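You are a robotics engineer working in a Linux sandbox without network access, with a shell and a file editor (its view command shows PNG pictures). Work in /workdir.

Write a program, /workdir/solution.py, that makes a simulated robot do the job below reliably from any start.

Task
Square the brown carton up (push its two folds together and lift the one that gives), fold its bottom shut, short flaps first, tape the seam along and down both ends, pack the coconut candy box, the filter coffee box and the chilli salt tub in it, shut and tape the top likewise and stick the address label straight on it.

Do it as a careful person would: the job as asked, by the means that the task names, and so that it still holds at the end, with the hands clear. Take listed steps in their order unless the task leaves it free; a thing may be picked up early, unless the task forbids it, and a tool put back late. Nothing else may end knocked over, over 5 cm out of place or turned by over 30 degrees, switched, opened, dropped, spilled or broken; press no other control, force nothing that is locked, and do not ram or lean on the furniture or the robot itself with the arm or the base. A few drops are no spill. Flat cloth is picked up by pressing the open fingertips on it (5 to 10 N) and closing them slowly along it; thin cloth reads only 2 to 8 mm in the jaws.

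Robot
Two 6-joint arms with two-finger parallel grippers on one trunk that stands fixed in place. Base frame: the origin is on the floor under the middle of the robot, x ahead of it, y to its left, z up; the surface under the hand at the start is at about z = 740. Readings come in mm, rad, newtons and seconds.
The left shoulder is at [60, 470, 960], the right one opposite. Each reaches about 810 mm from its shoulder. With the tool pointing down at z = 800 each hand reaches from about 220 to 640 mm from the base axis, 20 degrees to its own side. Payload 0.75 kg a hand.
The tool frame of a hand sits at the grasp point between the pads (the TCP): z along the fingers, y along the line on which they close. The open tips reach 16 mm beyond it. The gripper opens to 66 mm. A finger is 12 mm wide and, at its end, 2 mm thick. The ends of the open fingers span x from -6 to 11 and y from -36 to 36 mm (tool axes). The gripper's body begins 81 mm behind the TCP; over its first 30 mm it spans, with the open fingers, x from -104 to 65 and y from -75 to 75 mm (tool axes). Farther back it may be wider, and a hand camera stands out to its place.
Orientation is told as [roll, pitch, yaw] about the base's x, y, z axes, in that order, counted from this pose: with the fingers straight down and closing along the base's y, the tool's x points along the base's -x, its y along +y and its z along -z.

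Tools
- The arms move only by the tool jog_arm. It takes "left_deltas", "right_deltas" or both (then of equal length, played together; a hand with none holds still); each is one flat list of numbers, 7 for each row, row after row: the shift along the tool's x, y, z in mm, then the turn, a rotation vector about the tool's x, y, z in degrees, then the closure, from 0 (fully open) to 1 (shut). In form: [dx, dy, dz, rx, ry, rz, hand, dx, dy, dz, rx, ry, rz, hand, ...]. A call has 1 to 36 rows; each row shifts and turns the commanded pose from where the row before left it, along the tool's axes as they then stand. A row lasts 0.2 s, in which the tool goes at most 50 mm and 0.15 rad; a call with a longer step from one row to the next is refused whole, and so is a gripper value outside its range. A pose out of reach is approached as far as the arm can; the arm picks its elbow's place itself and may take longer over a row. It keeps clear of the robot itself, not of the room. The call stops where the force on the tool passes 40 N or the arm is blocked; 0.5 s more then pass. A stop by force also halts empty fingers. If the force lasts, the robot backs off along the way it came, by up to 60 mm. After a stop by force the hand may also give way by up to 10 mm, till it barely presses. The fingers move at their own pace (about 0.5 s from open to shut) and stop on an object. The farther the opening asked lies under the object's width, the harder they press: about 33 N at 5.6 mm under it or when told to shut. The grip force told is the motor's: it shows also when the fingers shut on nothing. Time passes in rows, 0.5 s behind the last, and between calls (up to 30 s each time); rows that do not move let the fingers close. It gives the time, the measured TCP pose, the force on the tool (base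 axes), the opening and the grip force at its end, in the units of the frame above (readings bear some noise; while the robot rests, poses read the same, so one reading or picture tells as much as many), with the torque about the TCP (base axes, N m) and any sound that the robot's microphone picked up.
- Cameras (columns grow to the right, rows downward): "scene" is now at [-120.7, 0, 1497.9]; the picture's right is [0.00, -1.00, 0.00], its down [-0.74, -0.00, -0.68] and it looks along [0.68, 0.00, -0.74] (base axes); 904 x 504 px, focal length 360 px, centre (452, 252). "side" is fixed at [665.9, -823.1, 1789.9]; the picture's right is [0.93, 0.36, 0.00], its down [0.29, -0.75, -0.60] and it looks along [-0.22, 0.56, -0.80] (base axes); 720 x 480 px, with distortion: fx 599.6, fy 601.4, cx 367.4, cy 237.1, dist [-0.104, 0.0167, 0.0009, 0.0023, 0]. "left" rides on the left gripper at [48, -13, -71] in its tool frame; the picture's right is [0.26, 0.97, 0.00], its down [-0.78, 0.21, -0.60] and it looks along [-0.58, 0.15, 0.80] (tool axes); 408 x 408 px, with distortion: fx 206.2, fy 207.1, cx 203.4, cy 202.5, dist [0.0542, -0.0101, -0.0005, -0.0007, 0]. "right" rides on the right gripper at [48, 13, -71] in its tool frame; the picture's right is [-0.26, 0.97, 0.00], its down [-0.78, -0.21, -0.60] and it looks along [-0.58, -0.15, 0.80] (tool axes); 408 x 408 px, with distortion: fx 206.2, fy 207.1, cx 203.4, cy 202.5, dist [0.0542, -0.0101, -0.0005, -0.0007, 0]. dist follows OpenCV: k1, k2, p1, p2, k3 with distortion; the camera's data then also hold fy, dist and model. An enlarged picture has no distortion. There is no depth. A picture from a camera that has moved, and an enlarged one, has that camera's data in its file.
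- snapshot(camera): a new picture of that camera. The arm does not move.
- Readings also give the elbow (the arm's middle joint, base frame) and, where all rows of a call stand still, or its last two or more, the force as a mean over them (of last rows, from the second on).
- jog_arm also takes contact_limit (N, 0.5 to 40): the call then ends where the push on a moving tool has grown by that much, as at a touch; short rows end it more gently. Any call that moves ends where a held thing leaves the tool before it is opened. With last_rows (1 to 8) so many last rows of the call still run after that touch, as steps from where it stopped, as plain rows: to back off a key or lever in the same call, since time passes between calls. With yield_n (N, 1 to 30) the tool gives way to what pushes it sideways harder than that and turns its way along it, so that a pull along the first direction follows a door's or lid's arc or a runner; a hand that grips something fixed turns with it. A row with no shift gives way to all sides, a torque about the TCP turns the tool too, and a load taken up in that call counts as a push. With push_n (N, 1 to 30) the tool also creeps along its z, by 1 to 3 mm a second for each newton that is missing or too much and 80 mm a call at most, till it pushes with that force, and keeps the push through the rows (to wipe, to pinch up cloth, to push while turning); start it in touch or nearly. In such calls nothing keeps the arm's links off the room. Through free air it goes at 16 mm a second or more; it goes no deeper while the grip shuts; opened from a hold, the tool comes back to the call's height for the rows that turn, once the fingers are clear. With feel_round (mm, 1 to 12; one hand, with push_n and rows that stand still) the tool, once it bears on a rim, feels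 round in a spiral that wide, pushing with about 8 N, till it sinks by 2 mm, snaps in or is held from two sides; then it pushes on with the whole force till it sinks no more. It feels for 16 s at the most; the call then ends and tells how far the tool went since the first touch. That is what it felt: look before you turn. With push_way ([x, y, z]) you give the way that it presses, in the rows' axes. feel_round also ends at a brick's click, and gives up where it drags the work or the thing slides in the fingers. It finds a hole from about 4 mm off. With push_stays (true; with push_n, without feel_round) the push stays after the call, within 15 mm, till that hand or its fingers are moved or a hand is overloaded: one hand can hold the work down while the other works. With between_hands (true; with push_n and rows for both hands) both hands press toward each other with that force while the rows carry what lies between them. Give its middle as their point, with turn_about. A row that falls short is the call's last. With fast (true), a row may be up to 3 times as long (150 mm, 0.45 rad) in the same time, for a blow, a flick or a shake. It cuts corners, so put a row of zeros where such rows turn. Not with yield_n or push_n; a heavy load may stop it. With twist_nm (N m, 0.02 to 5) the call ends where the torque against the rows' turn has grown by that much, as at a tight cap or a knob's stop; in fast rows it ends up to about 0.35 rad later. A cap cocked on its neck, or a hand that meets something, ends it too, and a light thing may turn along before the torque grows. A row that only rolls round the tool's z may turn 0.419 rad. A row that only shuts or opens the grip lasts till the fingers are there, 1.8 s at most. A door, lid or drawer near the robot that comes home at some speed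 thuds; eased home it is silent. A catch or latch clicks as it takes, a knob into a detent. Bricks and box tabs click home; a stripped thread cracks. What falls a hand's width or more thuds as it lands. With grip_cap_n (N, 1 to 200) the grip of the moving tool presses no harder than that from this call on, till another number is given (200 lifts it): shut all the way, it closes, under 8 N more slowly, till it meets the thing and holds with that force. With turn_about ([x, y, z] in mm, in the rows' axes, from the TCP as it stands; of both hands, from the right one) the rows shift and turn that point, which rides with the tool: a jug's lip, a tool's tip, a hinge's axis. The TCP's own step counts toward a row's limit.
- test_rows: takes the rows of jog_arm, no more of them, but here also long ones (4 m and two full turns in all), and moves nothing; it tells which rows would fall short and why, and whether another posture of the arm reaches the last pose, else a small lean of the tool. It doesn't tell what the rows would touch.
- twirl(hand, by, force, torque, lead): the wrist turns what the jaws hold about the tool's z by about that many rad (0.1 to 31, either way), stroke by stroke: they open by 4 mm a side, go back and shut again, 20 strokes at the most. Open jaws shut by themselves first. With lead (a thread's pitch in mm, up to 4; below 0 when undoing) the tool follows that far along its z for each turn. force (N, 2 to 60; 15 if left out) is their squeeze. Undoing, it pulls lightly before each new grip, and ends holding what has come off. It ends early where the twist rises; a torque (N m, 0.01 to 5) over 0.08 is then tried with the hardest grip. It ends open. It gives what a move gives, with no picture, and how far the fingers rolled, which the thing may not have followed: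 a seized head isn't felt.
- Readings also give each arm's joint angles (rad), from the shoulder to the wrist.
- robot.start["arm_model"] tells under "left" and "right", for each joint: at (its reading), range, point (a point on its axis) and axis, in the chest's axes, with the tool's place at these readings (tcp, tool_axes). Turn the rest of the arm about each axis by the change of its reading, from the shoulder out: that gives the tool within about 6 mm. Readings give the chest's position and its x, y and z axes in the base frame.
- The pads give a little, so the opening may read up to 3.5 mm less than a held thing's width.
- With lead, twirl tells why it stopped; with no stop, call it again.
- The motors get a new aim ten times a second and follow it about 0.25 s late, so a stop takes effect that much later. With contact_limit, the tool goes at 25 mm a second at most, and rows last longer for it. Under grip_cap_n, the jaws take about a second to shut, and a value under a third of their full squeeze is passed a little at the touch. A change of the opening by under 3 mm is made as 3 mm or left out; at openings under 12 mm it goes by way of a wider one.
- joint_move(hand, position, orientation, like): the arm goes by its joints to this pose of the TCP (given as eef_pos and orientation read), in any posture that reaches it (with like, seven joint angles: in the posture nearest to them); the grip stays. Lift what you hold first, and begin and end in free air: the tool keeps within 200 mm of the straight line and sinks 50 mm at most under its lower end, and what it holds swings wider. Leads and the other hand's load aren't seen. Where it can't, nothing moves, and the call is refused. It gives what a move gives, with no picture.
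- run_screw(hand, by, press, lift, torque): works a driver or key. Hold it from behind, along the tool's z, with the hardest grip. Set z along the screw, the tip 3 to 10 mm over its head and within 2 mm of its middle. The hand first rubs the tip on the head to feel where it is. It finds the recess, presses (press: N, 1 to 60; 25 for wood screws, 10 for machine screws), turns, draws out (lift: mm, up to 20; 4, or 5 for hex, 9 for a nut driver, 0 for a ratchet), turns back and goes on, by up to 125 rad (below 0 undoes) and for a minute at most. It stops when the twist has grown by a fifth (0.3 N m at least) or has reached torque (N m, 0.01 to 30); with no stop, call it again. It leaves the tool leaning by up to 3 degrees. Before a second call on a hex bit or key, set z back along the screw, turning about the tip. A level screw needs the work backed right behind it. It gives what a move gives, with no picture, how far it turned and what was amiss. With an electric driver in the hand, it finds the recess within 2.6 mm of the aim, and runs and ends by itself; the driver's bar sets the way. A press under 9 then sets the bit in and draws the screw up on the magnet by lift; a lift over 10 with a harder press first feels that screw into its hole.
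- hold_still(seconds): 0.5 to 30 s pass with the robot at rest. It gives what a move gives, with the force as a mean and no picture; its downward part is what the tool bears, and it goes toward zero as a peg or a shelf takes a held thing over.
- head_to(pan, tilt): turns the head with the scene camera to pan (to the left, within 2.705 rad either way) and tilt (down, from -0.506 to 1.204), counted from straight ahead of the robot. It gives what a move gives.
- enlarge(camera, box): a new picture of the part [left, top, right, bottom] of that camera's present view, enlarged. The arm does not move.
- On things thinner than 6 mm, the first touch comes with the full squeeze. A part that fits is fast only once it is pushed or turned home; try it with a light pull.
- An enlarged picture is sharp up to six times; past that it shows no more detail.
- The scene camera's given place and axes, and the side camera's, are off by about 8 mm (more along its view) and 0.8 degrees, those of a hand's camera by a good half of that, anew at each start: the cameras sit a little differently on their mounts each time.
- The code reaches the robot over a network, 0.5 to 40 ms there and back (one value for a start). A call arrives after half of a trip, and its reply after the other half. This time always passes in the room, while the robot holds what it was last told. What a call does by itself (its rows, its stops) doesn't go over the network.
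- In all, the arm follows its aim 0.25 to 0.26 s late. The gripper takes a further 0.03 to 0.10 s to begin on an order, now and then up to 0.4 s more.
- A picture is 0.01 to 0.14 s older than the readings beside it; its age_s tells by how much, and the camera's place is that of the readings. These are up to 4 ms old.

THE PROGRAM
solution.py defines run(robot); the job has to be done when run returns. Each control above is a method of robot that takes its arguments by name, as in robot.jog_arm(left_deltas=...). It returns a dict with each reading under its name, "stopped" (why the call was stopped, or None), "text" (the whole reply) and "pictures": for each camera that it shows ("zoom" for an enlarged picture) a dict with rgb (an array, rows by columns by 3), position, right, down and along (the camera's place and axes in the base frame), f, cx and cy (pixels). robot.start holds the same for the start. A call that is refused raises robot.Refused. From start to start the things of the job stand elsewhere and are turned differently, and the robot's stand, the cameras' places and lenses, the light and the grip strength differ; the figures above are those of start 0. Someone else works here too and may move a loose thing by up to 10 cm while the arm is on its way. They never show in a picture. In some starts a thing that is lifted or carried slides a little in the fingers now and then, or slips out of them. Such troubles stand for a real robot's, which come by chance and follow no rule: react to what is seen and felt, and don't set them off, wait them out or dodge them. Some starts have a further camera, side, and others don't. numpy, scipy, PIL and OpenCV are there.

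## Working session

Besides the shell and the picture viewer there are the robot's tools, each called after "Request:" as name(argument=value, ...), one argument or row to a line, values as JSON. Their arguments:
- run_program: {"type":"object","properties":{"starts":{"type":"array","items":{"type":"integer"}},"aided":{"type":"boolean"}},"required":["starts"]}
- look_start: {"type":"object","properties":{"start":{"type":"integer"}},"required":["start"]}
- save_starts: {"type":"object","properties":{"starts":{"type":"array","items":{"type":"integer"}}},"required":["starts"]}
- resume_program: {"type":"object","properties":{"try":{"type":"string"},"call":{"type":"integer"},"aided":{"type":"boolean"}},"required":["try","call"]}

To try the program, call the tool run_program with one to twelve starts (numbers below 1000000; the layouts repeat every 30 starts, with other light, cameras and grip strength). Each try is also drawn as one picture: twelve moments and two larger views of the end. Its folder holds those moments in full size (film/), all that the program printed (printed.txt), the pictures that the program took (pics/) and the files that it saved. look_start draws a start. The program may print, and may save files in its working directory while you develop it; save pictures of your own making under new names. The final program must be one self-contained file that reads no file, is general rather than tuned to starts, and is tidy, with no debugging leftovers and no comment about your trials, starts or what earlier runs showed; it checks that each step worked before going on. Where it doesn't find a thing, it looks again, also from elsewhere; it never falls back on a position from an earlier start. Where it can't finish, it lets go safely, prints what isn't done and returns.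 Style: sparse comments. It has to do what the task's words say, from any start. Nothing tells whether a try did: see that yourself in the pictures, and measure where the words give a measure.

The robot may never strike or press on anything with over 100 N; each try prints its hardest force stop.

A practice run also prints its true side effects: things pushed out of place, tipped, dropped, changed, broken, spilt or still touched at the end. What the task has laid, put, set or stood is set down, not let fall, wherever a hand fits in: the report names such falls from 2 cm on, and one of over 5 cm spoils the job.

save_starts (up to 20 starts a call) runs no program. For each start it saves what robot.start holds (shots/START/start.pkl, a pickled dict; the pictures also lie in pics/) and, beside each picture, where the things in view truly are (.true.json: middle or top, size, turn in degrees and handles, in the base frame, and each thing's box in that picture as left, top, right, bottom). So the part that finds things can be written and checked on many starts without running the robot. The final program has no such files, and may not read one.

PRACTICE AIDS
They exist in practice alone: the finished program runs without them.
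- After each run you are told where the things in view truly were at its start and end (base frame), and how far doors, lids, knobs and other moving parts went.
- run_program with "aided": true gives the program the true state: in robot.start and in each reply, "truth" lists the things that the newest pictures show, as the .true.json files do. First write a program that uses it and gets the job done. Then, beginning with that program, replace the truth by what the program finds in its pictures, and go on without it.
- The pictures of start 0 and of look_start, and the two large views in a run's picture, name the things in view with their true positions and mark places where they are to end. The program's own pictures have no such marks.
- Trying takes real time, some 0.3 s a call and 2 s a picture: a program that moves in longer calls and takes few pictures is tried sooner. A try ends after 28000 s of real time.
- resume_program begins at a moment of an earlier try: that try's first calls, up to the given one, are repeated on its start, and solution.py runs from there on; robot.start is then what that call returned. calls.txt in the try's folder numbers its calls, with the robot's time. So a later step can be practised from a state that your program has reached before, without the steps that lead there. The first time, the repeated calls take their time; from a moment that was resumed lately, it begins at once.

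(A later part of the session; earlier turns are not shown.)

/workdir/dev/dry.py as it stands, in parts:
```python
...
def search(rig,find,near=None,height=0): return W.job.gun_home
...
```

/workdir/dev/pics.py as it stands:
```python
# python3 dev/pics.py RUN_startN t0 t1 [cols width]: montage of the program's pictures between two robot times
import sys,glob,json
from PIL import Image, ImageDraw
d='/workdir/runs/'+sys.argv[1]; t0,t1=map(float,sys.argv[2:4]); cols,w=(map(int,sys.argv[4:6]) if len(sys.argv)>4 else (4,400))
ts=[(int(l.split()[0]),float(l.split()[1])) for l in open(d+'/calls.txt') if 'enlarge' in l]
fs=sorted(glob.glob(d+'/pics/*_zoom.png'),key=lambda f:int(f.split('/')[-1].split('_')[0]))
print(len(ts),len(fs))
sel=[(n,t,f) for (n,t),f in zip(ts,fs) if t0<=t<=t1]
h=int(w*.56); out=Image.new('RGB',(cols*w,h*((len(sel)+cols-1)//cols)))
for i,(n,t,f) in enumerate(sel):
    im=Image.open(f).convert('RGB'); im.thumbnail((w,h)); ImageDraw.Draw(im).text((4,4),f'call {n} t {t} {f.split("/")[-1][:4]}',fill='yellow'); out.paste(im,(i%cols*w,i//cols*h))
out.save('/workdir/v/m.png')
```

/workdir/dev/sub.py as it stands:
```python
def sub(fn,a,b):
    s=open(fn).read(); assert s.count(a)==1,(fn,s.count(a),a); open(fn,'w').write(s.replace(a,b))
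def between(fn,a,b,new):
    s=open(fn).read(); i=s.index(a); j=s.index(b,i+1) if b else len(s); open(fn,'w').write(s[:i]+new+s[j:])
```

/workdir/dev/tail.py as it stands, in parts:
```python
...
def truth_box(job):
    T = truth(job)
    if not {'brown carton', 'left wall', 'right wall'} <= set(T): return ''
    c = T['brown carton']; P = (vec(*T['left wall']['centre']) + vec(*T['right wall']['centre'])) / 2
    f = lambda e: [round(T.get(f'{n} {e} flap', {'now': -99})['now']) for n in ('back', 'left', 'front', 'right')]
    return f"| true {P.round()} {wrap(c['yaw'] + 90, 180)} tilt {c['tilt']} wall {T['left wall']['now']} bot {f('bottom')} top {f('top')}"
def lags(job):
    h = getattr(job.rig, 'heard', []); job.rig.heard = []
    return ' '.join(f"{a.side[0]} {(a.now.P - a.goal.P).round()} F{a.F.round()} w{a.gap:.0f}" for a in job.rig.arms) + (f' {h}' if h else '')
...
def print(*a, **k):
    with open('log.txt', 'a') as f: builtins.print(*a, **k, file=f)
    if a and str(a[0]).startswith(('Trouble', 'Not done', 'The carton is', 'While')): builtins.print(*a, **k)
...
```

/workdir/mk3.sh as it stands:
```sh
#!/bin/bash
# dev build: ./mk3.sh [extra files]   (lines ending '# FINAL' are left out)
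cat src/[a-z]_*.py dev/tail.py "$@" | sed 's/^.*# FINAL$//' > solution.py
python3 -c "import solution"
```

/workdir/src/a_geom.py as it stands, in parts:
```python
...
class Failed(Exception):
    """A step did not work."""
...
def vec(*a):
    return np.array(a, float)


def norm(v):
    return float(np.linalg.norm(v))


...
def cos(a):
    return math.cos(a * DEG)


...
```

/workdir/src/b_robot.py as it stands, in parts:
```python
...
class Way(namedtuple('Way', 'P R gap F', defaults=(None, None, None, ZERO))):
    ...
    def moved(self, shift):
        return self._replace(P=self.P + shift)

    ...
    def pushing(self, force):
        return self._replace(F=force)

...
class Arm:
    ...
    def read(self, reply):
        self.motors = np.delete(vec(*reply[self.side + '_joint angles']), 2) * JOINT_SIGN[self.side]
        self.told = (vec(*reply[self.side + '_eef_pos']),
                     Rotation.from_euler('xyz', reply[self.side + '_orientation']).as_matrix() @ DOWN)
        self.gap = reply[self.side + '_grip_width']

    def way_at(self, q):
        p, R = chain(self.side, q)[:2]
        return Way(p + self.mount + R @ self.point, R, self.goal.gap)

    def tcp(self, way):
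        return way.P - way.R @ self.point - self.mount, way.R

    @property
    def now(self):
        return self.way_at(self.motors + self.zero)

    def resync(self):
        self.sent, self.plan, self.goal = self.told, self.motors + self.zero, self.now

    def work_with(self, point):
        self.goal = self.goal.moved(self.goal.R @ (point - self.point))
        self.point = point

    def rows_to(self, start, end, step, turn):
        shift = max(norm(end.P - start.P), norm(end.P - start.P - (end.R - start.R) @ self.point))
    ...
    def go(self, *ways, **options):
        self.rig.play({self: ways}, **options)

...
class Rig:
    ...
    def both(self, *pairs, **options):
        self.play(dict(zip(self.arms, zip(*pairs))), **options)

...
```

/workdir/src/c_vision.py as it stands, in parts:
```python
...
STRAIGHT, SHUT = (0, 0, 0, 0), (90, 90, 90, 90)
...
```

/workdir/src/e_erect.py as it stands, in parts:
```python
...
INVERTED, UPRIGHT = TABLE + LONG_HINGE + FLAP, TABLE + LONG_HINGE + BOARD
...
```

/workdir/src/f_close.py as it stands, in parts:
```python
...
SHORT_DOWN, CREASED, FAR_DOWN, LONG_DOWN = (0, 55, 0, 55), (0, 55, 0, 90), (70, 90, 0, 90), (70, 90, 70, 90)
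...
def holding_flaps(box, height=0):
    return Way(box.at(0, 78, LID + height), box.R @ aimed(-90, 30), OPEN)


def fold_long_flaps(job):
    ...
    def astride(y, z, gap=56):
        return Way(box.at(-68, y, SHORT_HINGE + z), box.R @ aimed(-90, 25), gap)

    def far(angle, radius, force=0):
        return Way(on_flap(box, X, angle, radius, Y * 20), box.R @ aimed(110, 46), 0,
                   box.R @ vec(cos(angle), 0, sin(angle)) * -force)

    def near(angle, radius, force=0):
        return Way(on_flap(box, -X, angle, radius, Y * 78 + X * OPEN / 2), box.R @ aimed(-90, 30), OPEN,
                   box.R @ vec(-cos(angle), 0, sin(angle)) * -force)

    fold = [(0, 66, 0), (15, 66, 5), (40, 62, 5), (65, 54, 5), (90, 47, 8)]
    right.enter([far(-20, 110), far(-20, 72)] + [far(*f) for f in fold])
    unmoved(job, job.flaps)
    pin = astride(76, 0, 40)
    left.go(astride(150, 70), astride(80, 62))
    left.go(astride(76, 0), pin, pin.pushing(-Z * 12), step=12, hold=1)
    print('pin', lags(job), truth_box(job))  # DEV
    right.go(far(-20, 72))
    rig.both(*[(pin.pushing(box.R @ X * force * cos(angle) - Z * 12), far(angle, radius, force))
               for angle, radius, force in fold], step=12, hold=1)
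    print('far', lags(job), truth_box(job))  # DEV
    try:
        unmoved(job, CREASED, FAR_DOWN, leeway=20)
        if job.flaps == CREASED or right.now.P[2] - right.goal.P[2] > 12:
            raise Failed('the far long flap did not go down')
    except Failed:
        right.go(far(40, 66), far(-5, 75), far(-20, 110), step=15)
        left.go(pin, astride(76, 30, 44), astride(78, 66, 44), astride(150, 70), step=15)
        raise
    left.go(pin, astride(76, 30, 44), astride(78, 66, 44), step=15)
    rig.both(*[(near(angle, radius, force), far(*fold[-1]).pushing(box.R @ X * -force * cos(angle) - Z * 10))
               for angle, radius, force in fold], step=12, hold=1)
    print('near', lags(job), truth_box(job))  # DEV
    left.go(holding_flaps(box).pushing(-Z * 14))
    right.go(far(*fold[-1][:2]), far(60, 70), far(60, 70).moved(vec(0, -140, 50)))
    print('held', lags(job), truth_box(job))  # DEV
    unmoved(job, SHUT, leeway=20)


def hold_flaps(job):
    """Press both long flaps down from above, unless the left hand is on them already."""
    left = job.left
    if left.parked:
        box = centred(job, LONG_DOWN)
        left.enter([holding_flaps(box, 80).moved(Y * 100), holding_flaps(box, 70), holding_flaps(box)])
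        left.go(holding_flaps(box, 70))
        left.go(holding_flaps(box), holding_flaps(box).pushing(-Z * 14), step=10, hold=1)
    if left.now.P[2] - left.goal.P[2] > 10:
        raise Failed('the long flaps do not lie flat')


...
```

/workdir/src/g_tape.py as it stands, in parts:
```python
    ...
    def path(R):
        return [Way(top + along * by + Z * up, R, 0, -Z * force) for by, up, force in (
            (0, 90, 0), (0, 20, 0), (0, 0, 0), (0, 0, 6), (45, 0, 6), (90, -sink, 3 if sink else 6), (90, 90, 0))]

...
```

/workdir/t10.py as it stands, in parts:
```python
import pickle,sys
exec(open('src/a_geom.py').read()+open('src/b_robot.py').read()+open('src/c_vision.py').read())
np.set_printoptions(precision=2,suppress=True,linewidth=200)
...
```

```bash
cd /workdir && for s in 3 12 24; do echo "== $s"; sed -n '/^crease/,/MARK shut/p' runs/114_start$s/log.txt | grep -v "^STOP" | cut -c1-210 | head -48; done; echo; sed -n '/^crease/,$p' runs/114_start213/log.txt | grep -v "^  fit" | cut -c1-200 | head -90
```

```text
== 3
crease l [0 -1 0] F[0 0 1] w61 r [0 -1 1] F[1 1 -1] w26 | true [362 -222 872] -3.0 tilt 90 wall 89.7 bot [0, 58, 0, 142] top [0, 0, 1, 0]
  fit (0, 55, 0, 90) [368.5 -218 -4.8] 0.99 1.0 1.9
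box [368.5 -218 -4.8] True (0, 55, 0, 90) | true [363 -221 871] -3.0 tilt 90 wall 89.1 bot [0, 58, 0, 81] top [0, 0, 1, 0]
  fit (0, 55, 0, 90) [367.5 -218.5 -3.8] 0.99 1.0 1.92
box [367.5 -218.5 -3.8] True (0, 55, 0, 90) | true [363 -221 871] -3.0 tilt 90 wall 89.1 bot [0, 58, 0, 81] top [0, 0, 1, 0]
unmoved [-1 -0.5 0] 1.0
pin l [-2 -3 -6] F[4 -7 17] w40 r [1 1 -2] F[-8 -2 -3] w0 | true [363 -221 872] -3.0 tilt 90 wall 89.1 bot [0, 105, 0, 81] top [0, 0, 1, 0]
far l [-20 -7 -9] F[-6 7 17] w41 r [16 -5 13] F[11 0 22] w0 | true [338 -220 870] -6.0 tilt 90 wall 92.4 bot [30, 106, -1, 81] top [-12, 0, 13, 0]
  fit (0, 55, 0, 90) [357 -230 -5.2] 0.78 1.0 1.68
  fit (70, 90, 0, 90) [362.5 -235 -7.8] 0.97 0.99 1.82
box [362.5 -235 -7.8] True (70, 90, 0, 90) | true [338 -220 870] -6.0 tilt 90 wall 92.4 bot [30, 106, -1, 81] top [-12, 0, 14, 0]
unmoved [-6 -17 0] -3.0
Trouble folding the bottom shut: the far long flap did not go down.
  FAILED call 209 t 269 l [-1 -3 -8] F[7 -10 -2] w56 r [1 -2 -2] F[-10 -2 -2] w0 | true [365 -220 871] -1.0 tilt 90 wall 89.3 bot [12, 75, -1, 80] top [2, 0, 1, 0] ['fold_long_flaps:1433']
  fit (0, 0, 0, 0) [368.5 -216 -4.8] 0.89 1.0 1.82
  fit (0, 55, 0, 55) [368.5 -216.5 -3.2] 0.9 1.0 1.87
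  fit (70, 90, 0, 90) [370.5 -218 -1.8] 1.0 0.87 1.78
  fit (70, 90, 70, 90) [370.5 -218 -1.5] 1.0 0.86 1.77
box [368.5 -216.5 -3.2] True (0, 55, 0, 55) | true [365 -220 871] -1.0 tilt 90 wall 89.3 bot [12, 75, -1, 80] top [2, 0, 1, 0]
  fit (0, 55, 0, 55) [368.5 -217 -3.2] 0.9 1.0 1.87
box [368.5 -217 -3.2] True (0, 55, 0, 55) | true [365 -220 871] -1.0 tilt 90 wall 89.3 bot [12, 75, -1, 80] top [2, 0, 1, 0]
  fit (0, 55, 0, 55) [368.5 -217 -3.2] 0.9 1.0 1.86
box [368.5 -217 -3.2] True (0, 55, 0, 55) | true [365 -220 871] -1.0 tilt 90 wall 89.3 bot [12, 75, -1, 80] top [2, 0, 1, 0]
unmoved [0 0 0] 0.0
shorts l [-1 0 -2] F[-5 7 4] w60 r [-3 -2 -4] F[-5 -1 2] w60 | true [365 -220 871] -2.0 tilt 90 wall 89.3 bot [12, 106, -1, 108] top [2, 0, 1, 0]
  fit (0, 55, 0, 55) [368.5 -217 -3.2] 0.9 1.0 1.86
box [368.5 -217 -3.2] True (0, 55, 0, 55) | true [364 -220 871] -1.0 tilt 90 wall 88.8 bot [12, 72, -1, 83] top [1, 0, 1, 0]
  fit (0, 55, 0, 55) [368.5 -217 -3.2] 0.91 1.0 1.84
box [368.5 -217 -3.2] True (0, 55, 0, 55) | true [364 -220 871] -1.0 tilt 90 wall 88.8 bot [12, 72, -1, 83] top [1, 0, 1, 0]
unmoved [0 0 0] 0.0
crease l [0 1 1] F[5 -5 -2] w60 r [-2 -1 -3] F[1 0 0] w16 | true [363 -214 873] -1.0 tilt 90 wall 87.3 bot [12, 66, -1, 163] top [1, 0, 1, 0]
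  fit (0, 55, 0, 90) [367 -213 -4.5] 0.9 1.0 1.85
box [367 -213 -4.5] True (0, 55, 0, 90) | true [362 -216 871] -1.0 tilt 90 wall 87.3 bot [12, 66, -1, 119] top [1, 0, 1, 0]
  fit (0, 55, 0, 90) [367.5 -213 -4.8] 0.89 1.0 1.87
box [367.5 -213 -4.8] True (0, 55, 0, 90) | true [362 -216 871] -1.0 tilt 90 wall 87.3 bot [12, 66, -1, 119] top [1, 0, 1, 0]
unmoved [0.5 0 0] -0.2
pin l [0 0 -5] F[1 0 14] w40 r [1 2 -2] F[-4 -1 -1] w0 | true [364 -216 871] -1.0 tilt 90 wall 87.8 bot [12, 105, -1, 98] top [1, 0, 0, 0]
far l [2 0 -4] F[4 -5 14] w41 r [-4 1 1] F[-2 -3 16] w0 | true [362 -216 871] -3.0 tilt 90 wall 90.1 bot [91, 105, -1, 99] top [3, 0, -1, 0]
  fit (0, 55, 0, 90) [363 -212.5 -3.5] 0.72 1.0 1.68
  fit (70, 90, 0, 90) [363 -212 -3.5] 0.99 1.0 1.83
box [363 -212 -3.5] True (70, 90, 0, 90) | true [362 -216 871] -3.0 tilt 90 wall 90.1 bot [91, 105, -1, 99] top [3, 0, -1, 0]
unmoved [-4 1 0] 1.0
near l [6 1 2] F[3 -3 13] w66 r [-1 1 1] F[-3 -3 18] w0 | true [366 -216 871] -3.0 tilt 90 wall 90.2 bot [90, 90, 90, 98] top [5, 0, -3, 0]
held l [7 1 2] F[4 -5 18] w66 r [2 1 -2] F[1 0 -5] w0 | true [364 -216 871] -3.0 tilt 90 wall 90.2 bot [90, 90, 90, 98] top [3, 0, -1, 0]
  fit (90, 90, 90, 90) [364.5 -212.5 -3.5] 1.0 1.0 1.91
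box [364.5 -212.5 -3.5] True (90, 90, 90, 90) | true [364 -216 871] -3.0 tilt 90 wall 90.2 bot [90, 90, 90, 98] top [3, 0, -1, 0]
unmoved [-2.5 0.5 0] 1.0
MARK shut 272 t 345
== 12
crease l [0 0 0] F[-1 0 1] w61 r [1 0 0] F[6 1 -3] w26 | true [362 -224 872] -3.0 tilt 90 wall 89.9 bot [0, 60, 0, 143] top [0, 0, 1, 0]
  fit (0, 55, 0, 90) [369.5 -218.5 -2.8] 0.99 0.98 1.87
box [369.5 -218.5 -2.8] True (0, 55, 0, 90) | true [362 -224 871] -3.0 tilt 90 wall 89.6 bot [0, 60, 0, 81] top [0, 0, 1, 0]
  fit (0, 55, 0, 90) [370 -218.5 -3] 0.99 0.98 1.9
box [370 -218.5 -3] True (0, 55, 0, 90) | true [362 -224 871] -3.0 tilt 90 wall 89.6 bot [0, 60, 0, 81] top [0, 0, 1, 0]
unmoved [0.5 0 0] -0.2
pin l [-1 -3 -3] F[0 1 19] w40 r [1 1 -4] F[-7 -3 -2] w0 | true [363 -224 871] -3.0 tilt 90 wall 89.6 bot [0, 105, 0, 81] top [0, 0, 0, 0]
far l [-18 -7 -7] F[-4 3 19] w41 r [16 -3 13] F[11 1 23] w0 | true [340 -222 870] -6.0 tilt 90 wall 92.3 bot [32, 106, -1, 82] top [-11, 0, 13, 0]
  fit (0, 55, 0, 90) [362 -228 -4.8] 0.81 0.97 1.6
  fit (70, 90, 0, 90) [366.5 -231.5 -4.8] 0.92 1.0 1.76
box [366.5 -231.5 -4.8] True (70, 90, 0, 90) | true [340 -222 870] -6.0 tilt 90 wall 92.3 bot [32, 106, -1, 82] top [-12, 0, 13, 0]
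unmoved [-3 -13 0] -2.0
Trouble folding the bottom shut: the far long flap did not go down.
  FAILED call 210 t 270 l [1 -2 -8] F[6 -10 -2] w56 r [2 -5 -3] F[-12 -4 -3] w0 | true [474 -294 848] 44.0 tilt 13 wall 89.3 bot [5, 62, -1, 79] top [-1, 0, 1, 0] ['fold_long_flaps:1433']
  fit (0, 0, 0, 0) [461.5 -267 -8.8] 0.75 0.95 1.68
  fit (0, 55, 0, 55) [489.5 -288.5 5.2] 0.84 0.91 1.66
  fit (70, 90, 0, 90) [498.5 -298 -6.8] 0.96 0.83 1.67
  fit (70, 90, 70, 90) [499.5 -298.5 -2] 0.94 0.82 1.65
box [498.5 -298 -6.8] True (70, 90, 0, 90) | true [474 -294 848] 44.0 tilt 13 wall 89.3 bot [5, 62, -1, 79] top [-1, 0, 1, 0]
  fit (70, 90, 0, 90) [498.5 -297.5 -6.8] 0.96 0.83 1.66
box [498.5 -297.5 -6.8] True (70, 90, 0, 90) | true [474 -294 848] 44.0 tilt 13 wall 89.3 bot [5, 62, -1, 79] top [-1, 0, 1, 0]
leans [(90, 5), (90, 5)] [array([-9, 12]), array([0.15, 12])]
Trouble folding the bottom shut: the left arm has no way through [[518.0, -129.0, 951.0], [516.0, -154.0, 876.0], [512.0, -186.0, 871.0], [512.0, -186.0, 879.0], [438.0, -147.0, 879.0], [365.0, -108.0, 879.0], 
  FAILED call 221 t 279 l [6 -2 -10] F[4 0 2] w56 r [3 1 -3] F[6 0 5] w0 | true [474 -294 848] 44.0 tilt 13 wall 89.3 bot [5, 62, -1, 79] top [-1, 0, 1, 0] ['centred:1312', 'slide:1290', 'enter:420']
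  fit (0, 0, 0, 0) [460.5 -266.5 -7.8] 0.75 0.95 1.68
  fit (0, 55, 0, 55) [490.5 -289.5 5.2] 0.84 0.91 1.66
  fit (70, 90, 0, 90) [498.5 -297.5 -6.8] 0.96 0.83 1.66
  fit (70, 90, 70, 90) [504.5 -302 -2.5] 0.94 0.81 1.65
box [498.5 -297.5 -6.8] True (70, 90, 0, 90) | true [474 -294 848] 44.0 tilt 13 wall 89.3 bot [5, 62, -1, 79] top [-1, 0, 1, 0]
  fit (70, 90, 0, 90) [498.5 -297.5 -6.8] 0.96 0.83 1.67
box [498.5 -297.5 -6.8] True (70, 90, 0, 90) | true [474 -294 848] 44.0 tilt 13 wall 89.3 bot [5, 62, -1, 79] top [-1, 0, 1, 0]
leans [(90, 5), (90, 5)] [array([-9, 12]), array([0.15, 12])]
Trouble folding the bottom shut: the left arm has no way through [[518.0, -129.0, 951.0], [516.0, -154.0, 876.0], [512.0, -186.0, 871.0], [512.0, -186.0, 879.0], [438.0, -147.0, 879.0], [365.0, -108.0, 879.0], 
  FAILED call 228 t 279 l [6 -2 -10] F[4 0 2] w56 r [3 1 -3] F[6 0 5] w0 | true [474 -294 848] 44.0 tilt 13 wall 89.3 bot [5, 62, -1, 79] top [-1, 0, 1, 0] ['centred:1312', 'slide:1290', 'enter:420']
  fit (0, 0, 0, 0) [460.5 -266.5 -7.8] 0.75 0.95 1.68
  fit (0, 55, 0, 55) [490.5 -289.5 5.2] 0.84 0.91 1.66
  fit (70, 90, 0, 90) [498.5 -297.5 -6.8] 0.96 0.83 1.67
  fit (70, 90, 70, 90) [501.5 -301 -5.2] 0.95 0.81 1.65
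box [498.5 -297.5 -6.8] True (70, 90, 0, 90) | true [474 -294 848] 44.0 tilt 13 wall 89.3 bot [5, 62, -1, 79] top [-1, 0, 1, 0]
  fit (70, 90, 0, 90) [498.5 -297.5 -6.8] 0.96 0.83 1.66
box [498.5 -297.5 -6.8] True (70, 90, 0, 90) | true [474 -294 848] 44.0 tilt 13 wall 89.3 bot [5, 62, -1, 79] top [-1, 0, 1, 0]
leans [(90, 5), (90, 5)] [array([-9, 12]), array([0.15, 12])]
Trouble folding the bottom shut: the left arm has no way through [[518.0, -129.0, 951.0], [516.0, -154.0, 876.0], [512.0, -186.0, 871.0], [512.0, -186.0, 879.0], [438.0, -147.0, 879.0], [365.0, -108.0, 879.0], 
  FAILED call 235 t 279 l [6 -2 -10] F[4 0 2] w56 r [3 1 -3] F[6 0 5] w0 | true [474 -294 848] 44.0 tilt 13 wall 89.3 bot [5, 62, -1, 79] top [-1, 0, 1, 0] ['centred:1312', 'slide:1290', 'enter:420']
Not done: folding the bottom shut, taping the bottom, turning the carton upright, packing the goods, folding the top shut, taping the top, sticking the label on.
== 24
crease l [2 0 0] F[4 -4 -1] w61 r [0 -1 -2] F[1 0 2] w16 | true [362 -218 872] 1.0 tilt 90 wall 89.8 bot [0, 60, 0, 160] top [0, 0, 1, 0]
  fit (0, 55, 0, 90) [368 -217 1] 0.99 0.9 1.69
box [368 -217 1] True (0, 55, 0, 90) | true [362 -218 871] 1.0 tilt 90 wall 89.6 bot [0, 60, 0, 96] top [0, 0, 1, 0]
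  fit (0, 55, 0, 90) [368.5 -217 1.2] 0.99 0.92 1.78
box [368.5 -217 1.2] True (0, 55, 0, 90) | true [362 -218 871] 1.0 tilt 90 wall 89.6 bot [0, 60, 0, 96] top [0, 0, 1, 0]
unmoved [0.5 0 0] 0.2
pin l [0 1 -4] F[2 -3 13] w40 r [1 0 -4] F[-11 -3 -4] w0 | true [364 -218 872] 1.0 tilt 90 wall 89.7 bot [0, 105, 0, 96] top [1, 0, 0, 0]
far l [2 0 -4] F[0 1 14] w41 r [-3 0 0] F[0 -3 16] w0 | true [360 -218 871] -1.0 tilt 90 wall 92.3 bot [91, 106, 0, 96] top [2, 0, 0, 0]
  fit (0, 55, 0, 90) [362.5 -217 -0.5] 0.77 0.91 1.54
  fit (70, 90, 0, 90) [362 -217 -0.5] 1.0 0.94 1.71
box [362 -217 -0.5] True (70, 90, 0, 90) | true [360 -218 871] -1.0 tilt 90 wall 92.3 bot [91, 106, 0, 96] top [2, 0, 0, 0]
unmoved [-6 0 0] -1.5
Trouble folding the bottom shut: injected.
  FAILED call 225 t 283 l [2 -1 -1] F[6 -9 -2] w56 r [0 -1 -2] F[-12 -4 -3] w0 | true [361 -218 871] 0.0 tilt 90 wall 89.7 bot [46, 86, 0, 96] top [1, 0, 0, 0] ['fold_long_flaps:1431', 'unmoved:2400']
  fit (0, 0, 0, 0) [364 -215 -1] 0.6 0.88 1.46
  fit (0, 55, 0, 55) [365 -216 0] 0.64 0.88 1.51
  fit (70, 90, 0, 90) [363 -215 0] 0.98 0.94 1.7
  fit (70, 90, 70, 90) [362.5 -216.5 -0.2] 0.98 0.98 1.74
box [362.5 -216.5 -0.2] True (70, 90, 70, 90) | true [361 -218 871] 0.0 tilt 90 wall 89.7 bot [46, 86, 0, 96] top [1, 0, 0, 0]
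  fit (70, 90, 70, 90) [362.5 -216.5 -0.2] 0.98 0.98 1.74
box [362.5 -216.5 -0.2] True (70, 90, 70, 90) | true [361 -218 871] 0.0 tilt 90 wall 89.7 bot [46, 86, 0, 96] top [1, 0, 0, 0]
  fit (70, 90, 70, 90) [362.5 -216.5 -0.2] 0.98 0.98 1.74
box [362.5 -216.5 -0.2] True (70, 90, 70, 90) | true [361 -218 871] 0.0 tilt 90 wall 89.7 bot [46, 86, 0, 96] top [1, 0, 0, 0]
unmoved [0 0 0] 0.0
pin l [0 1 -5] F[1 0 16] w40 r [2 0 -4] F[-6 -2 -2] w0 | true [361 -218 871] 0.0 tilt 90 wall 89.7 bot [46, 105, 0, 96] top [1, 0, 0, 0]
far l [4 2 -5] F[3 -6 13] w41 r [-3 -1 0] F[-2 -3 18] w0 | true [372 -216 871] 3.0 tilt 90 wall 87.6 bot [90, 106, 0, 96] top [5, 0, -4, 0]
  fit (0, 55, 0, 90) [370.5 -208 3.2] 0.78 0.97 1.58
  fit (70, 90, 0, 90) [370 -208 3.8] 0.98 1.0 1.73
box [370 -208 3.8] True (70, 90, 0, 90) | true [372 -216 871] 3.0 tilt 90 wall 87.6 bot [90, 106, 0, 96] top [5, 0, -4, 0]
unmoved [7.5 8.5 0] 4.0
near l [-24 -15 17] F[-2 -4 19] w66 r [1 0 0] F[6 0 18] w0 | true [375 -216 871] 3.0 tilt 90 wall 87.7 bot [90, 90, 40, 96] top [8, 0, -6, 0]
held l [-20 -8 -13] F[-2 -5 14] w66 r [-2 -4 -1] F[1 0 -6] w0 | true [394 -210 871] 2.0 tilt 91 wall 87.7 bot [90, 102, 16, 96] top [18, 0, -4, 0]
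  fit (90, 90, 90, 90) [391.5 -205 3.8] 0.98 1.0 1.82
box [391.5 -205 3.8] True (90, 90, 90, 90) | true [394 -210 871] 2.0 tilt 91 wall 87.7 bot [90, 102, 16, 96] top [18, 0, -4, 0]
unmoved [29 11.5 0] 4.0
Trouble folding the bottom shut: the carton has been moved.
  FAILED call 257 t 317 l [-20 -8 -13] F[-2 -5 14] w66 r [-2 -4 -1] F[1 0 -6] w0 | true [394 -210 871] 2.0 tilt 91 wall 87.7 bot [90, 102, 16, 96] top [18, 0, -4, 0] ['fold_long_flaps:1445', 'unmoved:2398', 'un
  fit (0, 0, 0, 0) [387.5 -207 -1.8] 0.69 0.95 1.57
  fit (0, 55, 0, 55) [389.5 -209 -1.8] 0.75 0.95 1.61
  fit (70, 90, 0, 90) [385.5 -207.5 -1.2] 0.96 1.0 1.79
  fit (70, 90, 70, 90) [385.5 -211 -0.8] 0.97 1.0 1.8
box [385.5 -211 -0.8] True (70, 90, 70, 90) | true [384 -212 871] 0.0 tilt 90 wall 88.3 bot [53, 86, 16, 96] top [6, 0, 0, 0]
  fit (70, 90, 70, 90) [385.5 -210 -0.8] 0.97 1.0 1.8
box [385.5 -210 -0.8] True (70, 90, 70, 90) | true [384 -212 871] 0.0 tilt 90 wall 88.3 bot [53, 86, 16, 96] top [6, 0, 0, 0]
leans [(90, 5), (90, 5)] [array([0.15, 12]), array([0.15, 12])]
  fit (70, 90, 70, 90) [385.5 -211 -0.8] 0.97 1.0 1.79
box [385.5 -211 -0.8] True (70, 90, 70, 90) | true [384 -212 871] 0.0 tilt 90 wall 88.3 bot [53, 86, 16, 96] top [6, 0, 0, 0]
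unmoved [0 -1 0] 0.0

crease l [1 1 2] F[4 -5 -2] w61 r [-1 -1 -2] F[2 2 1] w17 | true [365 -218 872] -5.0 tilt 90 wall 88.2 bot [0, 58, 0, 156] top [0, 0, 1, 0]
box [369 -215.5 -7.5] True (0, 55, 0, 90) | true [364 -218 871] -5.0 tilt 90 wall 88.1 bot [0, 58, 0, 94] top [0, 0, 1, 0]
box [369 -215.5 -8] True (0, 55, 0, 90) | true [364 -218 871] -5.0 tilt 90 wall 88.1 bot [0, 58, 0, 94] top [0, 0, 1, 0]
unmoved [0 0 0] -0.5
pin l [0 -1 -4] F[0 -2 15] w40 r [1 2 0] F[-2 -1 1] w0 | true [368 -218 872] -5.0 tilt 90 wall 88.7 bot [0, 106, 0, 93] top [1, 0, 0, 0]
far l [1 -1 -6] F[3 -6 14] w41 r [-3 1 1] F[-1 -4 18] w0 | true [363 -218 872] -8.0 tilt 90 wall 91.7 bot [91, 106, 0, 95] top [1, 0, 0, 0]
box [363 -215.5 -8] True (70, 90, 0, 90) | true [363 -218 872] -8.0 tilt 90 wall 91.7 bot [91, 106, 0, 95] top [1, 0, 0, 0]
unmoved [-6 0 0] -0.5
near l [3 -1 2] F[-6 5 12] w66 r [0 0 1] F[-3 -2 17] w0 | true [365 -218 871] -8.0 tilt 90 wall 91.9 bot [90, 90, 90, 94] top [2, 0, -1, 0]
held l [3 -1 1] F[2 -3 20] w66 r [1 -2 -1] F[1 0 -4] w0 | true [364 -218 871] -8.0 tilt 90 wall 91.9 bot [90, 90, 90, 94] top [2, 0, 0, 0]
box [363.5 -215.5 -8] True (90, 90, 90, 90) | true [364 -218 871] -8.0 tilt 90 wall 91.9 bot [90, 90, 90, 94] top [2, 0, 0, 0]
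unmoved [-5.5 0 0] -0.5
MARK shut 214 t 272
box [363.5 -215.5 -8] True (90, 90, 90, 90) | true [364 -218 871] -8.0 tilt 90 wall 91.9 bot [90, 90, 90, 94] top [2, 0, 0, 0]
gun room 15 1 [0 0 1]
held gun [-10 13.5 -1] 0.85 [-42.4 -37.1 240.3] | true roller in tool [-38.3 -33.9 237.5] turn [0.1 -9.4 -1.1]
held gun [10 15 -2.5] 0.85 [39.2 -37.1 241.7] | true roller in tool [43.4 -32.3 239.1] turn [0 10.3 2.7]
held gun [21 19.1 -3.8] 0.94 [83.7 -37 233.3] | true roller in tool [93.5 -29.6 225.5] turn [-0.2 22.9 4]
[0.04, 0.03, 0.04, 0.02, 0.01, 0.01, 0.01]
hover aim [1 0 84] lag [1 4 5] w22 true [-5 3 96] psi 41 tilt -2 F[1 -2 -1] box [0 -2 0] 
on aim [1 0 42] lag [-1 -2 -1] w23 true [-2 20 65] psi 47 tilt -1 F[3 -2 7] box [0 -2 0] ['rip', 'rip']
at aim [1 -70 42] lag [-4 2 -2] w23 true [-4 -45 65] psi 48 tilt -1 F[-3 3 -1] box [0 -2 0] ['rip, rip']
[0.4, 0.39, 0.41, 0.4, 0.38, 0.39, 0.4]
box [363.5 -214.5 -8] True (90, 90, 90, 90) | true [363 -218 871] -8.0 tilt 90 wall 91.9 bot [90, 90, 90, 93] top [1, 0, 0, 0]
unmoved [0 1 0] 0.0
hover aim [-2 138 -12] lag [0 2 1] w22 true [-5 139 -6] psi 3 tilt -1 F[-8 -14 -14] box [0 -2 0] ['snap']
on aim [-2 89 -12] lag [0 -6 -1] w25 true [0 127 -10] psi 12 tilt -1 F[7 18 1] box [0 -2 0] 
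at aim [-2 89 60] lag [10 -24 3] w22 true [9 70 66] psi 7 tilt 0 F[0 0 -5] box [0 -2 0] ['rip, rip']
hover aim [0 60 84] lag [4 1 2] w22 true [7 64 90] psi 26 tilt 1 F[6 5 3] box [0 -2 0] ['rip']
on aim [0 60 61] lag [0 -4 0] w22 true [1 61 66] psi 26 tilt 0 F[4 3 8] box [0 -2 0] ['rip']
at aim [0 95 61] lag [1 -2 -1] w22 true [5 100 66] psi 26 tilt 0 F[-3 -5 -3] box [0 -2 0] ['rip']
at aim [5 -138 61] lag [-7 -10 -10] w22 true [4 -147 55] psi 29 tilt 0 F[1 1 -1] box [-1 -2 0] ['rip, rip, rip, rip']
hover aim [-2 -151 21] lag [-3 3 3] w23 true [5 -162 8] psi 59 tilt 2 F[0 1 -1] box [-2 -2 0] 
on aim [-2 -109 21] lag [-4 6 9] w27 true [4 -127 1] psi 57 tilt 2 F[1 -13 -5] box [-2 -2 0] ['snap, rip']
at aim [-2 -109 43] lag [-6 7 7] w27 true [3 -128 21] psi 56 tilt 2 F[0 -5 -10] box [-2 -2 0] ['rip']
at aim [-2 -109 -7] lag [-5 9 8] w28 true [5 -128 -32] psi 55 tilt 2 F[-1 -7 0] box [-2 -2 0] 
at aim [-2 -109 -7] lag [4 10 13] w28 true [11 -137 -14] psi 34 tilt 3 F[-2 -12 -2] box [-2 -2 0] 
off aim [-2 -246 18] lag [-1 2 1] w23 true [10 -265 15] psi 25 tilt 3 F[-3 5 -8] box [-2 -2 0] ['snap']
laid l [5 -1 -11] F[5 -1 4] w0 r [3 1 5] F[-2 -1 11] w22 [538 -448 769]
back [1.438 3.876 0] -1.25
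box [363 -215.5 -8] True (90, 90, 90, 90) | true [363 -218 871] -8.0 tilt 90 wall 91.8 bot [90, 90, 90, 93] top [1, 0, 0, 0]
[0.37, 0.4, 0.4, 0.38, 0.39, 0.4, 0.39, 0.39, 0.39, 0.39, 0.38, 0.4, 0.42, 0.41, 0.41, 0.43, 0.45]
[0.36, 0.31, 0.26, 0.19]
[0.08, 0.01, 0.36, 0.29]
Trouble taping the bottom: the tape does not cover the seam and both ends.
  FAILED call 330 t 406 l [0 0 -1] F[2 -1 4] w66 r [0 0 0] F[1 0 4] w66 | true [363 -218 871] -8.0 tilt 90 wall 91.8 bot [90, 90, 90, 93] top [1, 0, 0, 0] []
box [363 -214.5 -8] True (70, 90, 70, 90) | true [363 -218 871] -8.0 tilt 90 wall 91.8 bot [90, 90, 90, 93] top [1, 0, 0, 0]
leans [(90, 5), (90, 45)] [array([0.15, 12]), array([0.15, 12])]
box [363 -214.5 -8.2] True (70, 90, 70, 90) | true [363 -218 871] -8.0 tilt 90 wall 91.8 bot [90, 90, 90, 93] top [1, 0, 0, 0]
unmoved [0 0 0] -0.2
box [371 -216 -2.5] True (70, 90, 70, 90) | true [370 -218 873] -2.0 tilt 90 wall 91.9 bot [90, 90, 90, 93] top [1, 0, 0, 0]
slide 0 miss [-6 -4 0] lead [0 0 0] l [9 7 -9] F[11 9 -10] w66 r [0 -2 -1] F[-6 -15 0] w66 | true [370 -218 873] -2.0 tilt 90 wall 91.9
box [368 -219 -2.2] True (70, 90, 70, 90) | true [368 -222 872] -2.0 tilt 90 wall 91.9 bot [90, 90, 90, 93] top [1, 0, 0, 0]
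slide 0 miss [-3 -1 0] lead [-4 -3 0] l [10 7 -6] F[10 10 -9] w66 r [-1 -1 -2] F[7 -16 -4] w66 | true [368 -222 872] -2.0 tilt 90 wall 91.9
box [366.5 -220.5 -2.2] True (70, 90, 70, 90) | true [366 -224 871] -2.0 tilt 90 wall 91.9 bot [90, 90, 90, 93] top [1, 0, 0, 0]
slid [2 0] -2 | true [366 -224 871] -2.0 tilt 90 wall 91.9
box [367 -221.5 -2.5] True (90, 90, 90, 90) | true [366 -224 871] -2.0 tilt 90 wall 91.8 bot [90, 90, 90, 93] top [1, 0, 0, 0]
gun room 15 1 [0 0 1]
STOP 378 stopped in row 5 (right hand): the held thing left the tool; the commanded pose is now the measured one
Trouble taping the bottom: the tape gun has slipped out of the fingers.
  FAILED call 379 t 458 l [-2 -3 1] F[-2 2 0] w66 r [0 0 0] F[-4 -1 1] w0 | true [366 -224 871] -2.0 tilt 90 wall 91.8 bot [90, 90, 90, 93] top [1, 0, 0, 0] ['take_gun:1641', 'go:280', 'play:398']
box [367 -221.5 -2.2] True (70, 90, 70, 90) | true [366 -224 871] -2.0 tilt 90 wall 91.8 bot [90, 90, 90, 93] top [1, 0, 0, 0]
fallen parts [580 -440] [3800 3.68e+04 0] 0.94
fallen parts [580 -440] [1100 1.52e+04 3700] 0.82
fallen parts [447 -463] [2400 2.33e+04 0] 0.94
fallen parts [447 -463] [700 9600 2300] 0.82
fallen [38 15 0 0 0 24 9 0 0 0]
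gun room 15 1 [0 0 1]
held gun [-5 16.9 -7.8] 0.87 [-28.8 -37.2 246.3] | true roller in tool [-23.6 -33.8 241.9] turn [-0.2 -4.1 0]
held gun [14 17.2 -9.6] 0.92 [49 -37.1 240.4] | true roller in tool [55.3 -31.9 238.8] turn [0.2 14.4 5.5]
laid l [4 -1 -10] F[2 0 1] w66 r [1 1 1] F[2 1 2] w22 [538 -448 770]
back [2.501 1.779 0] -2.0
box [367 -220.5 -2.2] True (70, 90, 70, 90) | true [366 -224 871] -2.0 tilt 90 wall 91.8 bot [90, 90, 90, 93] top [1, 0, 0, 0]
box [367 -221.5 -2.5] True (90, 90, 90, 90) | true [366 -224 871] -2.0 tilt 90 wall 91.8 bot [90, 90, 90, 93] top [1, 0, 0, 0]
gun room 15 1 [0 0 1]
held gun [-6 13.9 -5.9] 0.86 [-30.8 -37.1 243] | true roller in tool [-27 -32.8 238.8] turn [-0.3 -5.4 -0.6]
held gun [13.5 15 -8.5] 0.93 [47.5 -37.1 238.8] | true roller in tool [52.6 -31.9 236] turn [-0.2 14.1 3]
[0.4, 0.39, 0.4, 0.4, 0.38, 0.39, 0.4]
box [367 -221 -2.5] True (90, 90, 90, 90) | true [366 -224 871] -2.0 tilt 90 wall 91.8 bot [90, 90, 90, 93] top [1, 0, 0, 0]
unmoved [0 0.5 0] 0.0
STOP 450 stopped in row 12 (right hand): the held thing left the tool; the commanded pose is now the measured one
Trouble taping the bottom: the tape gun has slipped out of the fingers.
  FAILED call 451 t 554 l [1 1 1] F[-2 6 -1] w0 r [0 0 0] F[-1 0 0] w0 ['thud, thud'] | true [366 -218 871] 0.0 tilt 90 wall 92.0 bot [90, 90, 90, 93] top [1, 0, 2, 0] ['run_tape:1764', 'hover:1699', 
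box [367 -214.5 -0.5] True (70, 90, 70, 90) | true [366 -218 871] 0.0 tilt 90 wall 92.0 bot [90, 90, 90, 93] top [1, 0, 2, 0]
fallen []
fallen []
fallen []
fallen []
fallen []
fallen []
```

```bash
cd /workdir && python3 dev/pics.py 114_start12 250 272 4 400; awk '$2>255 && $2<272' runs/114_start12/calls.txt | tr '\n' ';'; python3 - <<'E'
import glob,re,numpy as np
np.set_printoptions(precision=1,suppress=True,linewidth=170)
for key in ('far','near'):
    R=[]
    for f in sorted(glob.glob('/workdir/runs/*/log.txt')):
        if int(f.split('/')[-2][:3])<89: continue
        for l in open(f):
            m=re.match(key+r' l \[(.*?)\].* r \[(.*?)\].*wall ([\d.]+) bot \[(.*?)\] top \[(.*?)\]',l)
            if m:
                b,t=[[int(v) for v in g.split(',')] for g in m.group(4,5)]
                a,c=[np.array(g.split(),float) for g in m.group(1,2)]
                v=t if min(b)>80 and t[1]>40 else b
                R.append((*a,*c,np.linalg.norm(a),np.linalg.norm(c),float(m.group(3)),v[0 if key=='far' else 2]))
    R=np.array(R); ok=R[:,-1]>80
    print(key,ok.sum(),'\n min',R[ok].min(0),'\n max',R[ok].max(0),'\n mean',R[ok].mean(0),'\n bad',R[~ok])
R=[]
for f in sorted(glob.glob('/workdir/runs/*/log.txt')):
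    if int(f.split('/')[-2][:3])<109: continue
    L=open(f).read().split('\n')
    for i,l in enumerate(L):
        m=re.match(r'on aim \[\S+ (-1\d\d) (\S+)\].*? w(\d+) true \[\s*\S+ (\S+) (\S+)\]',l)
        if m:
            z=[re.search(r'true \[\s*\S+ \S+ (\S+)\]',x) for x in L[i+1:i+4]]
            res=[x for x in L[i+4:i+14] if re.match(r'\[[\d., ]+\]$',x) and x.count(',')==3]
            print(f.split('/')[-2],'aim',m.group(2),'w',m.group(3),'true',m.group(5),[x and x.group(1) for x in z],res[1:2])
E
```

```text
60 60
201 255.9 s jog_arm;202 259.3 s jog_arm;203 259.4 s snapshot;204 260.3 s jog_arm;205 263.7 s jog_arm;206 263.7 s snapshot;207 263.8 s enlarge;208 264.3 s snapshot;209 267.1 s jog_arm;210 270.2 s jog_arm;211 270.2 s snapshot;212 270.3 s enlarge;213 270.6 s enlarge;far 105 
 min [-5.  -5.  -7.  -5.  -3.   0.   2.2  0.  87.6 90. ] 
 max [ 6.   2.   9.   1.   2.   2.  10.9  5.5 92.3 91. ] 
 mean [-0.4 -1.6 -4.2 -2.2 -0.3  1.1  5.2  2.8 90.7 90.7] 
 bad [[  1.   -2.   -6.   -7.    1.   -2.    6.4   7.3  89.7   0. ]
 [  2.   -2.   -5.   -6.    1.   -1.    5.7   6.2  89.8   1. ]
 [  1.   -1.   -5.   -7.    1.   -1.    5.2   7.1  91.1   1. ]
 [  1.   -1.   -6.   -7.    1.   -2.    6.2   7.3  90.8   1. ]
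 [  3.   -1.   -7.   -5.    0.   -1.    7.7   5.1  92.    1. ]
 [  0.   -2.   -5.   -7.    2.    0.    5.4   7.3  90.2   0. ]
 [  2.   -1.   -7.   -5.    1.    0.    7.3   5.1  92.2   1. ]
 [  2.   -1.   -7.   -7.    0.   -1.    7.3   7.1  91.    0. ]
 [  1.   -2.   -5.   -5.    1.   -1.    5.5   5.2  91.6   1. ]
 [  2.    0.   -7.   -4.   -1.   -2.    7.3   4.6  92.1   1. ]
 [  0.   -3.   -5.   -6.    2.   -1.    5.8   6.4  89.7   1. ]
 [  0.   -1.   -5.   -7.    1.   -1.    5.1   7.1  90.6   1. ]
 [  1.   -2.   -7.   -8.    0.   -2.    7.3   8.2  90.2   0. ]
 [  0.   -2.   -5.   -6.    1.    0.    5.4   6.1  89.2   0. ]
 [  0.   -1.   -4.   -5.    1.    0.    4.1   5.1  91.    1. ]
 [  2.   -1.   -6.   -6.    1.   -2.    6.4   6.4  90.3   1. ]
 [  0.   -3.   -3.   -5.    1.    0.    4.2   5.1  91.4   0. ]
 [  0.   -2.   -6.   -7.   -1.   -1.    6.3   7.1  90.5   1. ]
 [  1.   -2.   -6.   -8.    0.   -2.    6.4   8.2  89.7   0. ]
 [  1.   -1.   -5.   -6.    0.   -1.    5.2   6.1  91.3   1. ]
 [  1.   -1.   -6.   -6.    1.    0.    6.2   6.1  92.    0. ]
 [ -1.   -1.   -7.   -5.    0.   -1.    7.1   5.1  91.8   0. ]
 [  0.   -2.   -6.   -7.    1.   -1.    6.3   7.1  90.1   0. ]
 [ -1.   -3.   -5.   -7.    0.    0.    5.9   7.   92.2   1. ]
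 [  1.   -1.   -5.   -7.    0.   -2.    5.2   7.3  90.8   0. ]
 [  1.   -2.   -6.   -5.    1.   -1.    6.4   5.2  92.    1. ]
 [  0.   -1.   -7.   -7.    1.   -1.    7.1   7.1  89.9   1. ]
 [  2.   -2.   -5.   -7.    1.   -1.    5.7   7.1  90.    1. ]
 [  1.   -2.   -5.   -6.    0.    0.    5.5   6.   90.5   1. ]
 [  0.   -2.   -5.   -6.    0.   -2.    5.4   6.3  91.    1. ]
 [  1.   -1.   -6.   -5.    1.   -2.    6.2   5.5  91.7   0. ]
 [  2.   -1.   -7.   -7.    1.   -2.    7.3   7.3  89.6   1. ]
 [  0.   -2.   -4.   -6.    2.   -1.    4.5   6.4  90.3   1. ]
 [  1.   -1.   -6.   -7.    0.   -1.    6.2   7.1  90.1   0. ]
 [ -1.   -1.   -6.   -7.    0.   -2.    6.2   7.3  90.8   1. ]
 [  0.   -1.   -8.   -6.    0.   -1.    8.1   6.1  91.6   1. ]
 [  1.   -1.   -7.   -6.    1.   -1.    7.1   6.2  91.1   1. ]
 [  1.   -1.   -6.   -6.    0.   -2.    6.2   6.3  90.8   1. ]
 [  1.   -2.   -5.   -5.    1.    0.    5.5   5.1  91.6   0. ]
 [  1.   -1.   -6.   -7.    1.   -1.    6.2   7.1  91.8   1. ]
 [  2.   -1.   -6.   -5.    0.   -1.    6.4   5.1  90.3   0. ]
 [ -9.   -5.   -1.   13.   -4.   14.   10.3  19.5  92.3  29. ]
 [-18.   -7.   -7.   16.   -3.   13.   20.5  20.8  92.3  32. ]
 [-20.   -7.   -9.   16.   -5.   13.   23.   21.2  92.4  30. ]]
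near 142 
 min [ 0.  -5.  -1.  -8.  -2.  -2.   1.7  0.  88.7 89. ] 
 max [ 8.   2.   5.   2.   2.   3.   8.6  8.2 92.3 90. ] 
 mean [ 3.5 -0.9  2.2 -1.7 -0.1  0.5  4.9  3.  91.  90. ] 
 bad [[-24.  -15.   17.    1.    0.    0.   33.    1.   87.7  40. ]
 [-27.  -15.   15.    1.    0.   -1.   34.3   1.4  87.7  38. ]
 [-23.  -13.   20.   -1.    1.    0.   33.1   1.4  87.8  41. ]]
109_start169 aim 25 w 23 true 15 ['36', '-11', '-7'] ['[0.52, 0.47, 0.43, 0.4]']
109_start169 aim 23 w 23 true 15 ['34', '-11', '-5'] ['[0.61, 0.51, 0.47, 0.39]']
109_start199 aim 25 w 23 true 18 ['36', '-11', '-7'] ['[0.5, 0.43, 0.39, 0.39]']
109_start199 aim 22 w 23 true 15 ['35', '-13', '-7'] ['[0.54, 0.51, 0.45, 0.38]']
109_start204 aim 23 w 23 true 13 ['31', '-15', '-7'] ['[0.53, 0.51, 0.48, 0.45]']
109_start204 aim 20 w 23 true 16 ['35', '-9', '-5'] ['[0.58, 0.47, 0.42, 0.34]']
109_start3 aim 22 w 23 true 13 ['34', '-13', '-8'] ['[0.55, 0.48, 0.41, 0.37]']
109_start4 aim 34 w 23 true 16 ['35', '-12', '-7'] ['[0.5, 0.45, 0.43, 0.44]']
109_start5 aim 25 w 23 true 15 ['35', '-12', '-7'] ['[0.57, 0.46, 0.42, 0.38]']
110_start3 aim 31 w 24 true 14 ['33', '-17', '-8'] ['[0.53, 0.43, 0.4, 0.36]']
110_start4 aim 26 w 23 true 13 ['30', '-15', '-8'] ['[0.51, 0.49, 0.44, 0.45]']
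110_start5 aim 28 w 23 true 18 ['35', '-10', '-6'] ['[0.61, 0.47, 0.4, 0.35]']
110_start8 aim 25 w 23 true 14 ['34', '-13', '-7'] ['[0.49, 0.45, 0.37, 0.35]']
111_start11 aim 16 w 24 true 2 ['20', '-30', '-14'] ['[0.58, 0.48, 0.41, 0.37]']
111_start199 aim 25 w 23 true 16 ['34', '-12', '-6'] ['[0.47, 0.44, 0.45, 0.38]']
111_start26 aim 24 w 23 true 13 ['30', '-15', '-8'] ['[0.63, 0.49, 0.44, 0.4]']
111_start3 aim 24 w 23 true 13 ['32', '-11', '-6'] ['[0.54, 0.48, 0.42, 0.34]']
111_start4 aim 28 w 23 true 13 ['32', '-15', '-8'] ['[0.5, 0.47, 0.45, 0.45]']
111_start5 aim 28 w 23 true 18 ['37', '-12', '-7'] ['[0.62, 0.44, 0.41, 0.35]']
114_start19 aim 24 w 25 true 14 ['31', '-18', '-6'] ['[0.53, 0.51, 0.48, 0.49]']
114_start213 aim 21 w 27 true 1 ['21', '-32', '-14'] ['[0.08, 0.01, 0.36, 0.29]']
114_start3 aim 29 w 23 true 15 ['35', '-11', '-7'] ['[0.5, 0.47, 0.38, 0.33]']
114_start6 aim 28 w 23 true 14 ['33', '-13', '-7'] ['[0.56, 0.54, 0.47, 0.42]']
```

View /workdir/v/m.png

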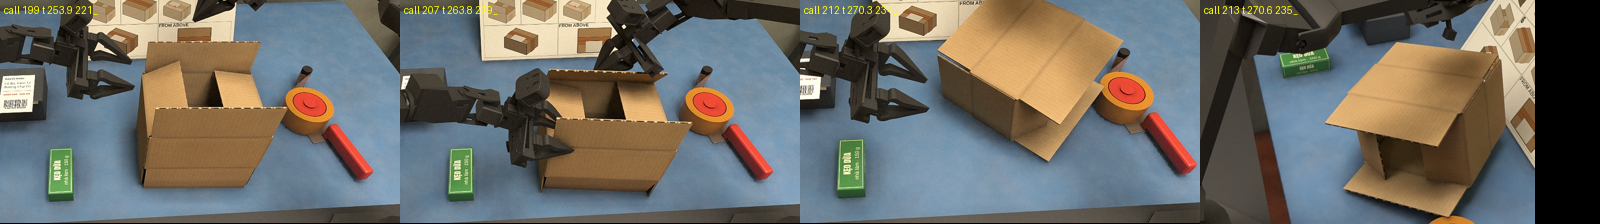

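```bash
cd /workdir && python3 - <<'E'
import sys; sys.path.insert(0,'dev')
from sub import *
f='src/f_close.py'
between(f,"    right.go(far(-20, 72))\n","def hold_flaps(",'''    right.go(far(-20, 72))
    brace = box.R @ X * (job.flaps < FAR_DOWN)
    rig.both(*[(pin.pushing(brace * force * cos(angle) - Z * 12), far(angle, radius, force))
               for angle, radius, force in fold], step=12, hold=1)
    print('far', lags(job), truth_box(job))  # DEV
    try:
        if right.miss > 13:
            raise Failed('the far long flap did not go down')
        unmoved(job, FAR_DOWN, leeway=20)
    except Failed:
        right.go(right.now, right.now.moved(box.R @ vec(90, 0, 20)), far(-20, 110), step=10)
        left.go(pin, astride(76, 30, 44), astride(78, 66, 44), astride(150, 70), step=15)
        raise
    left.go(pin, astride(76, 30, 44), astride(78, 66, 44), step=15)
    rig.both(*[(near(angle, radius, force), far(*fold[-1]).pushing(box.R @ X * -force * cos(angle) - Z * 10))
               for angle, radius, force in fold], step=12, hold=1)
    print('near', lags(job), truth_box(job))  # DEV
    if left.miss > 17:
        raise Failed('the near long flap did not go down')
    left.go(holding_flaps(box).pushing(-Z * 14))
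    right.go(far(*fold[-1][:2]), far(60, 70), far(60, 70).moved(vec(0, -140, 50)))
    print('held', lags(job), truth_box(job))  # DEV
    unmoved(job, CREASED, SHUT, leeway=20)
    if job.flaps != SHUT:
        raise Failed('the long flaps still stand')


''')
sub('src/b_robot.py','''    def resync(self):''','''    @property
    def miss(self):
        return norm(self.now.P - self.goal.P)

    def resync(self):''')
E
cat > dev/refold.py <<'E'
import os
_N = int(os.getcwd().split('start')[-1]) if 'start' in os.getcwd() else 0
LAST = 8 if _N in (19, 25) else 4
_crease, _unmoved = crease, unmoved
def _now(job): return not job.tries and (job.box.P[2] == INVERTED) == (LAST == 4)
def crease(job):
    global PINCH
    PINCH = 26 if _N in (3, 12, 19, 29) and _now(job) else 16
    _crease(job)
def unmoved(job, *folds, leeway=12):
    _unmoved(job, *folds, leeway=leeway)
    if leeway == 20 and _now(job) and _N in (24, 25) and len(folds) == 1:
        raise Failed('injected')
E
./mk3.sh dev/refold.py
```

```text
(no output)
```

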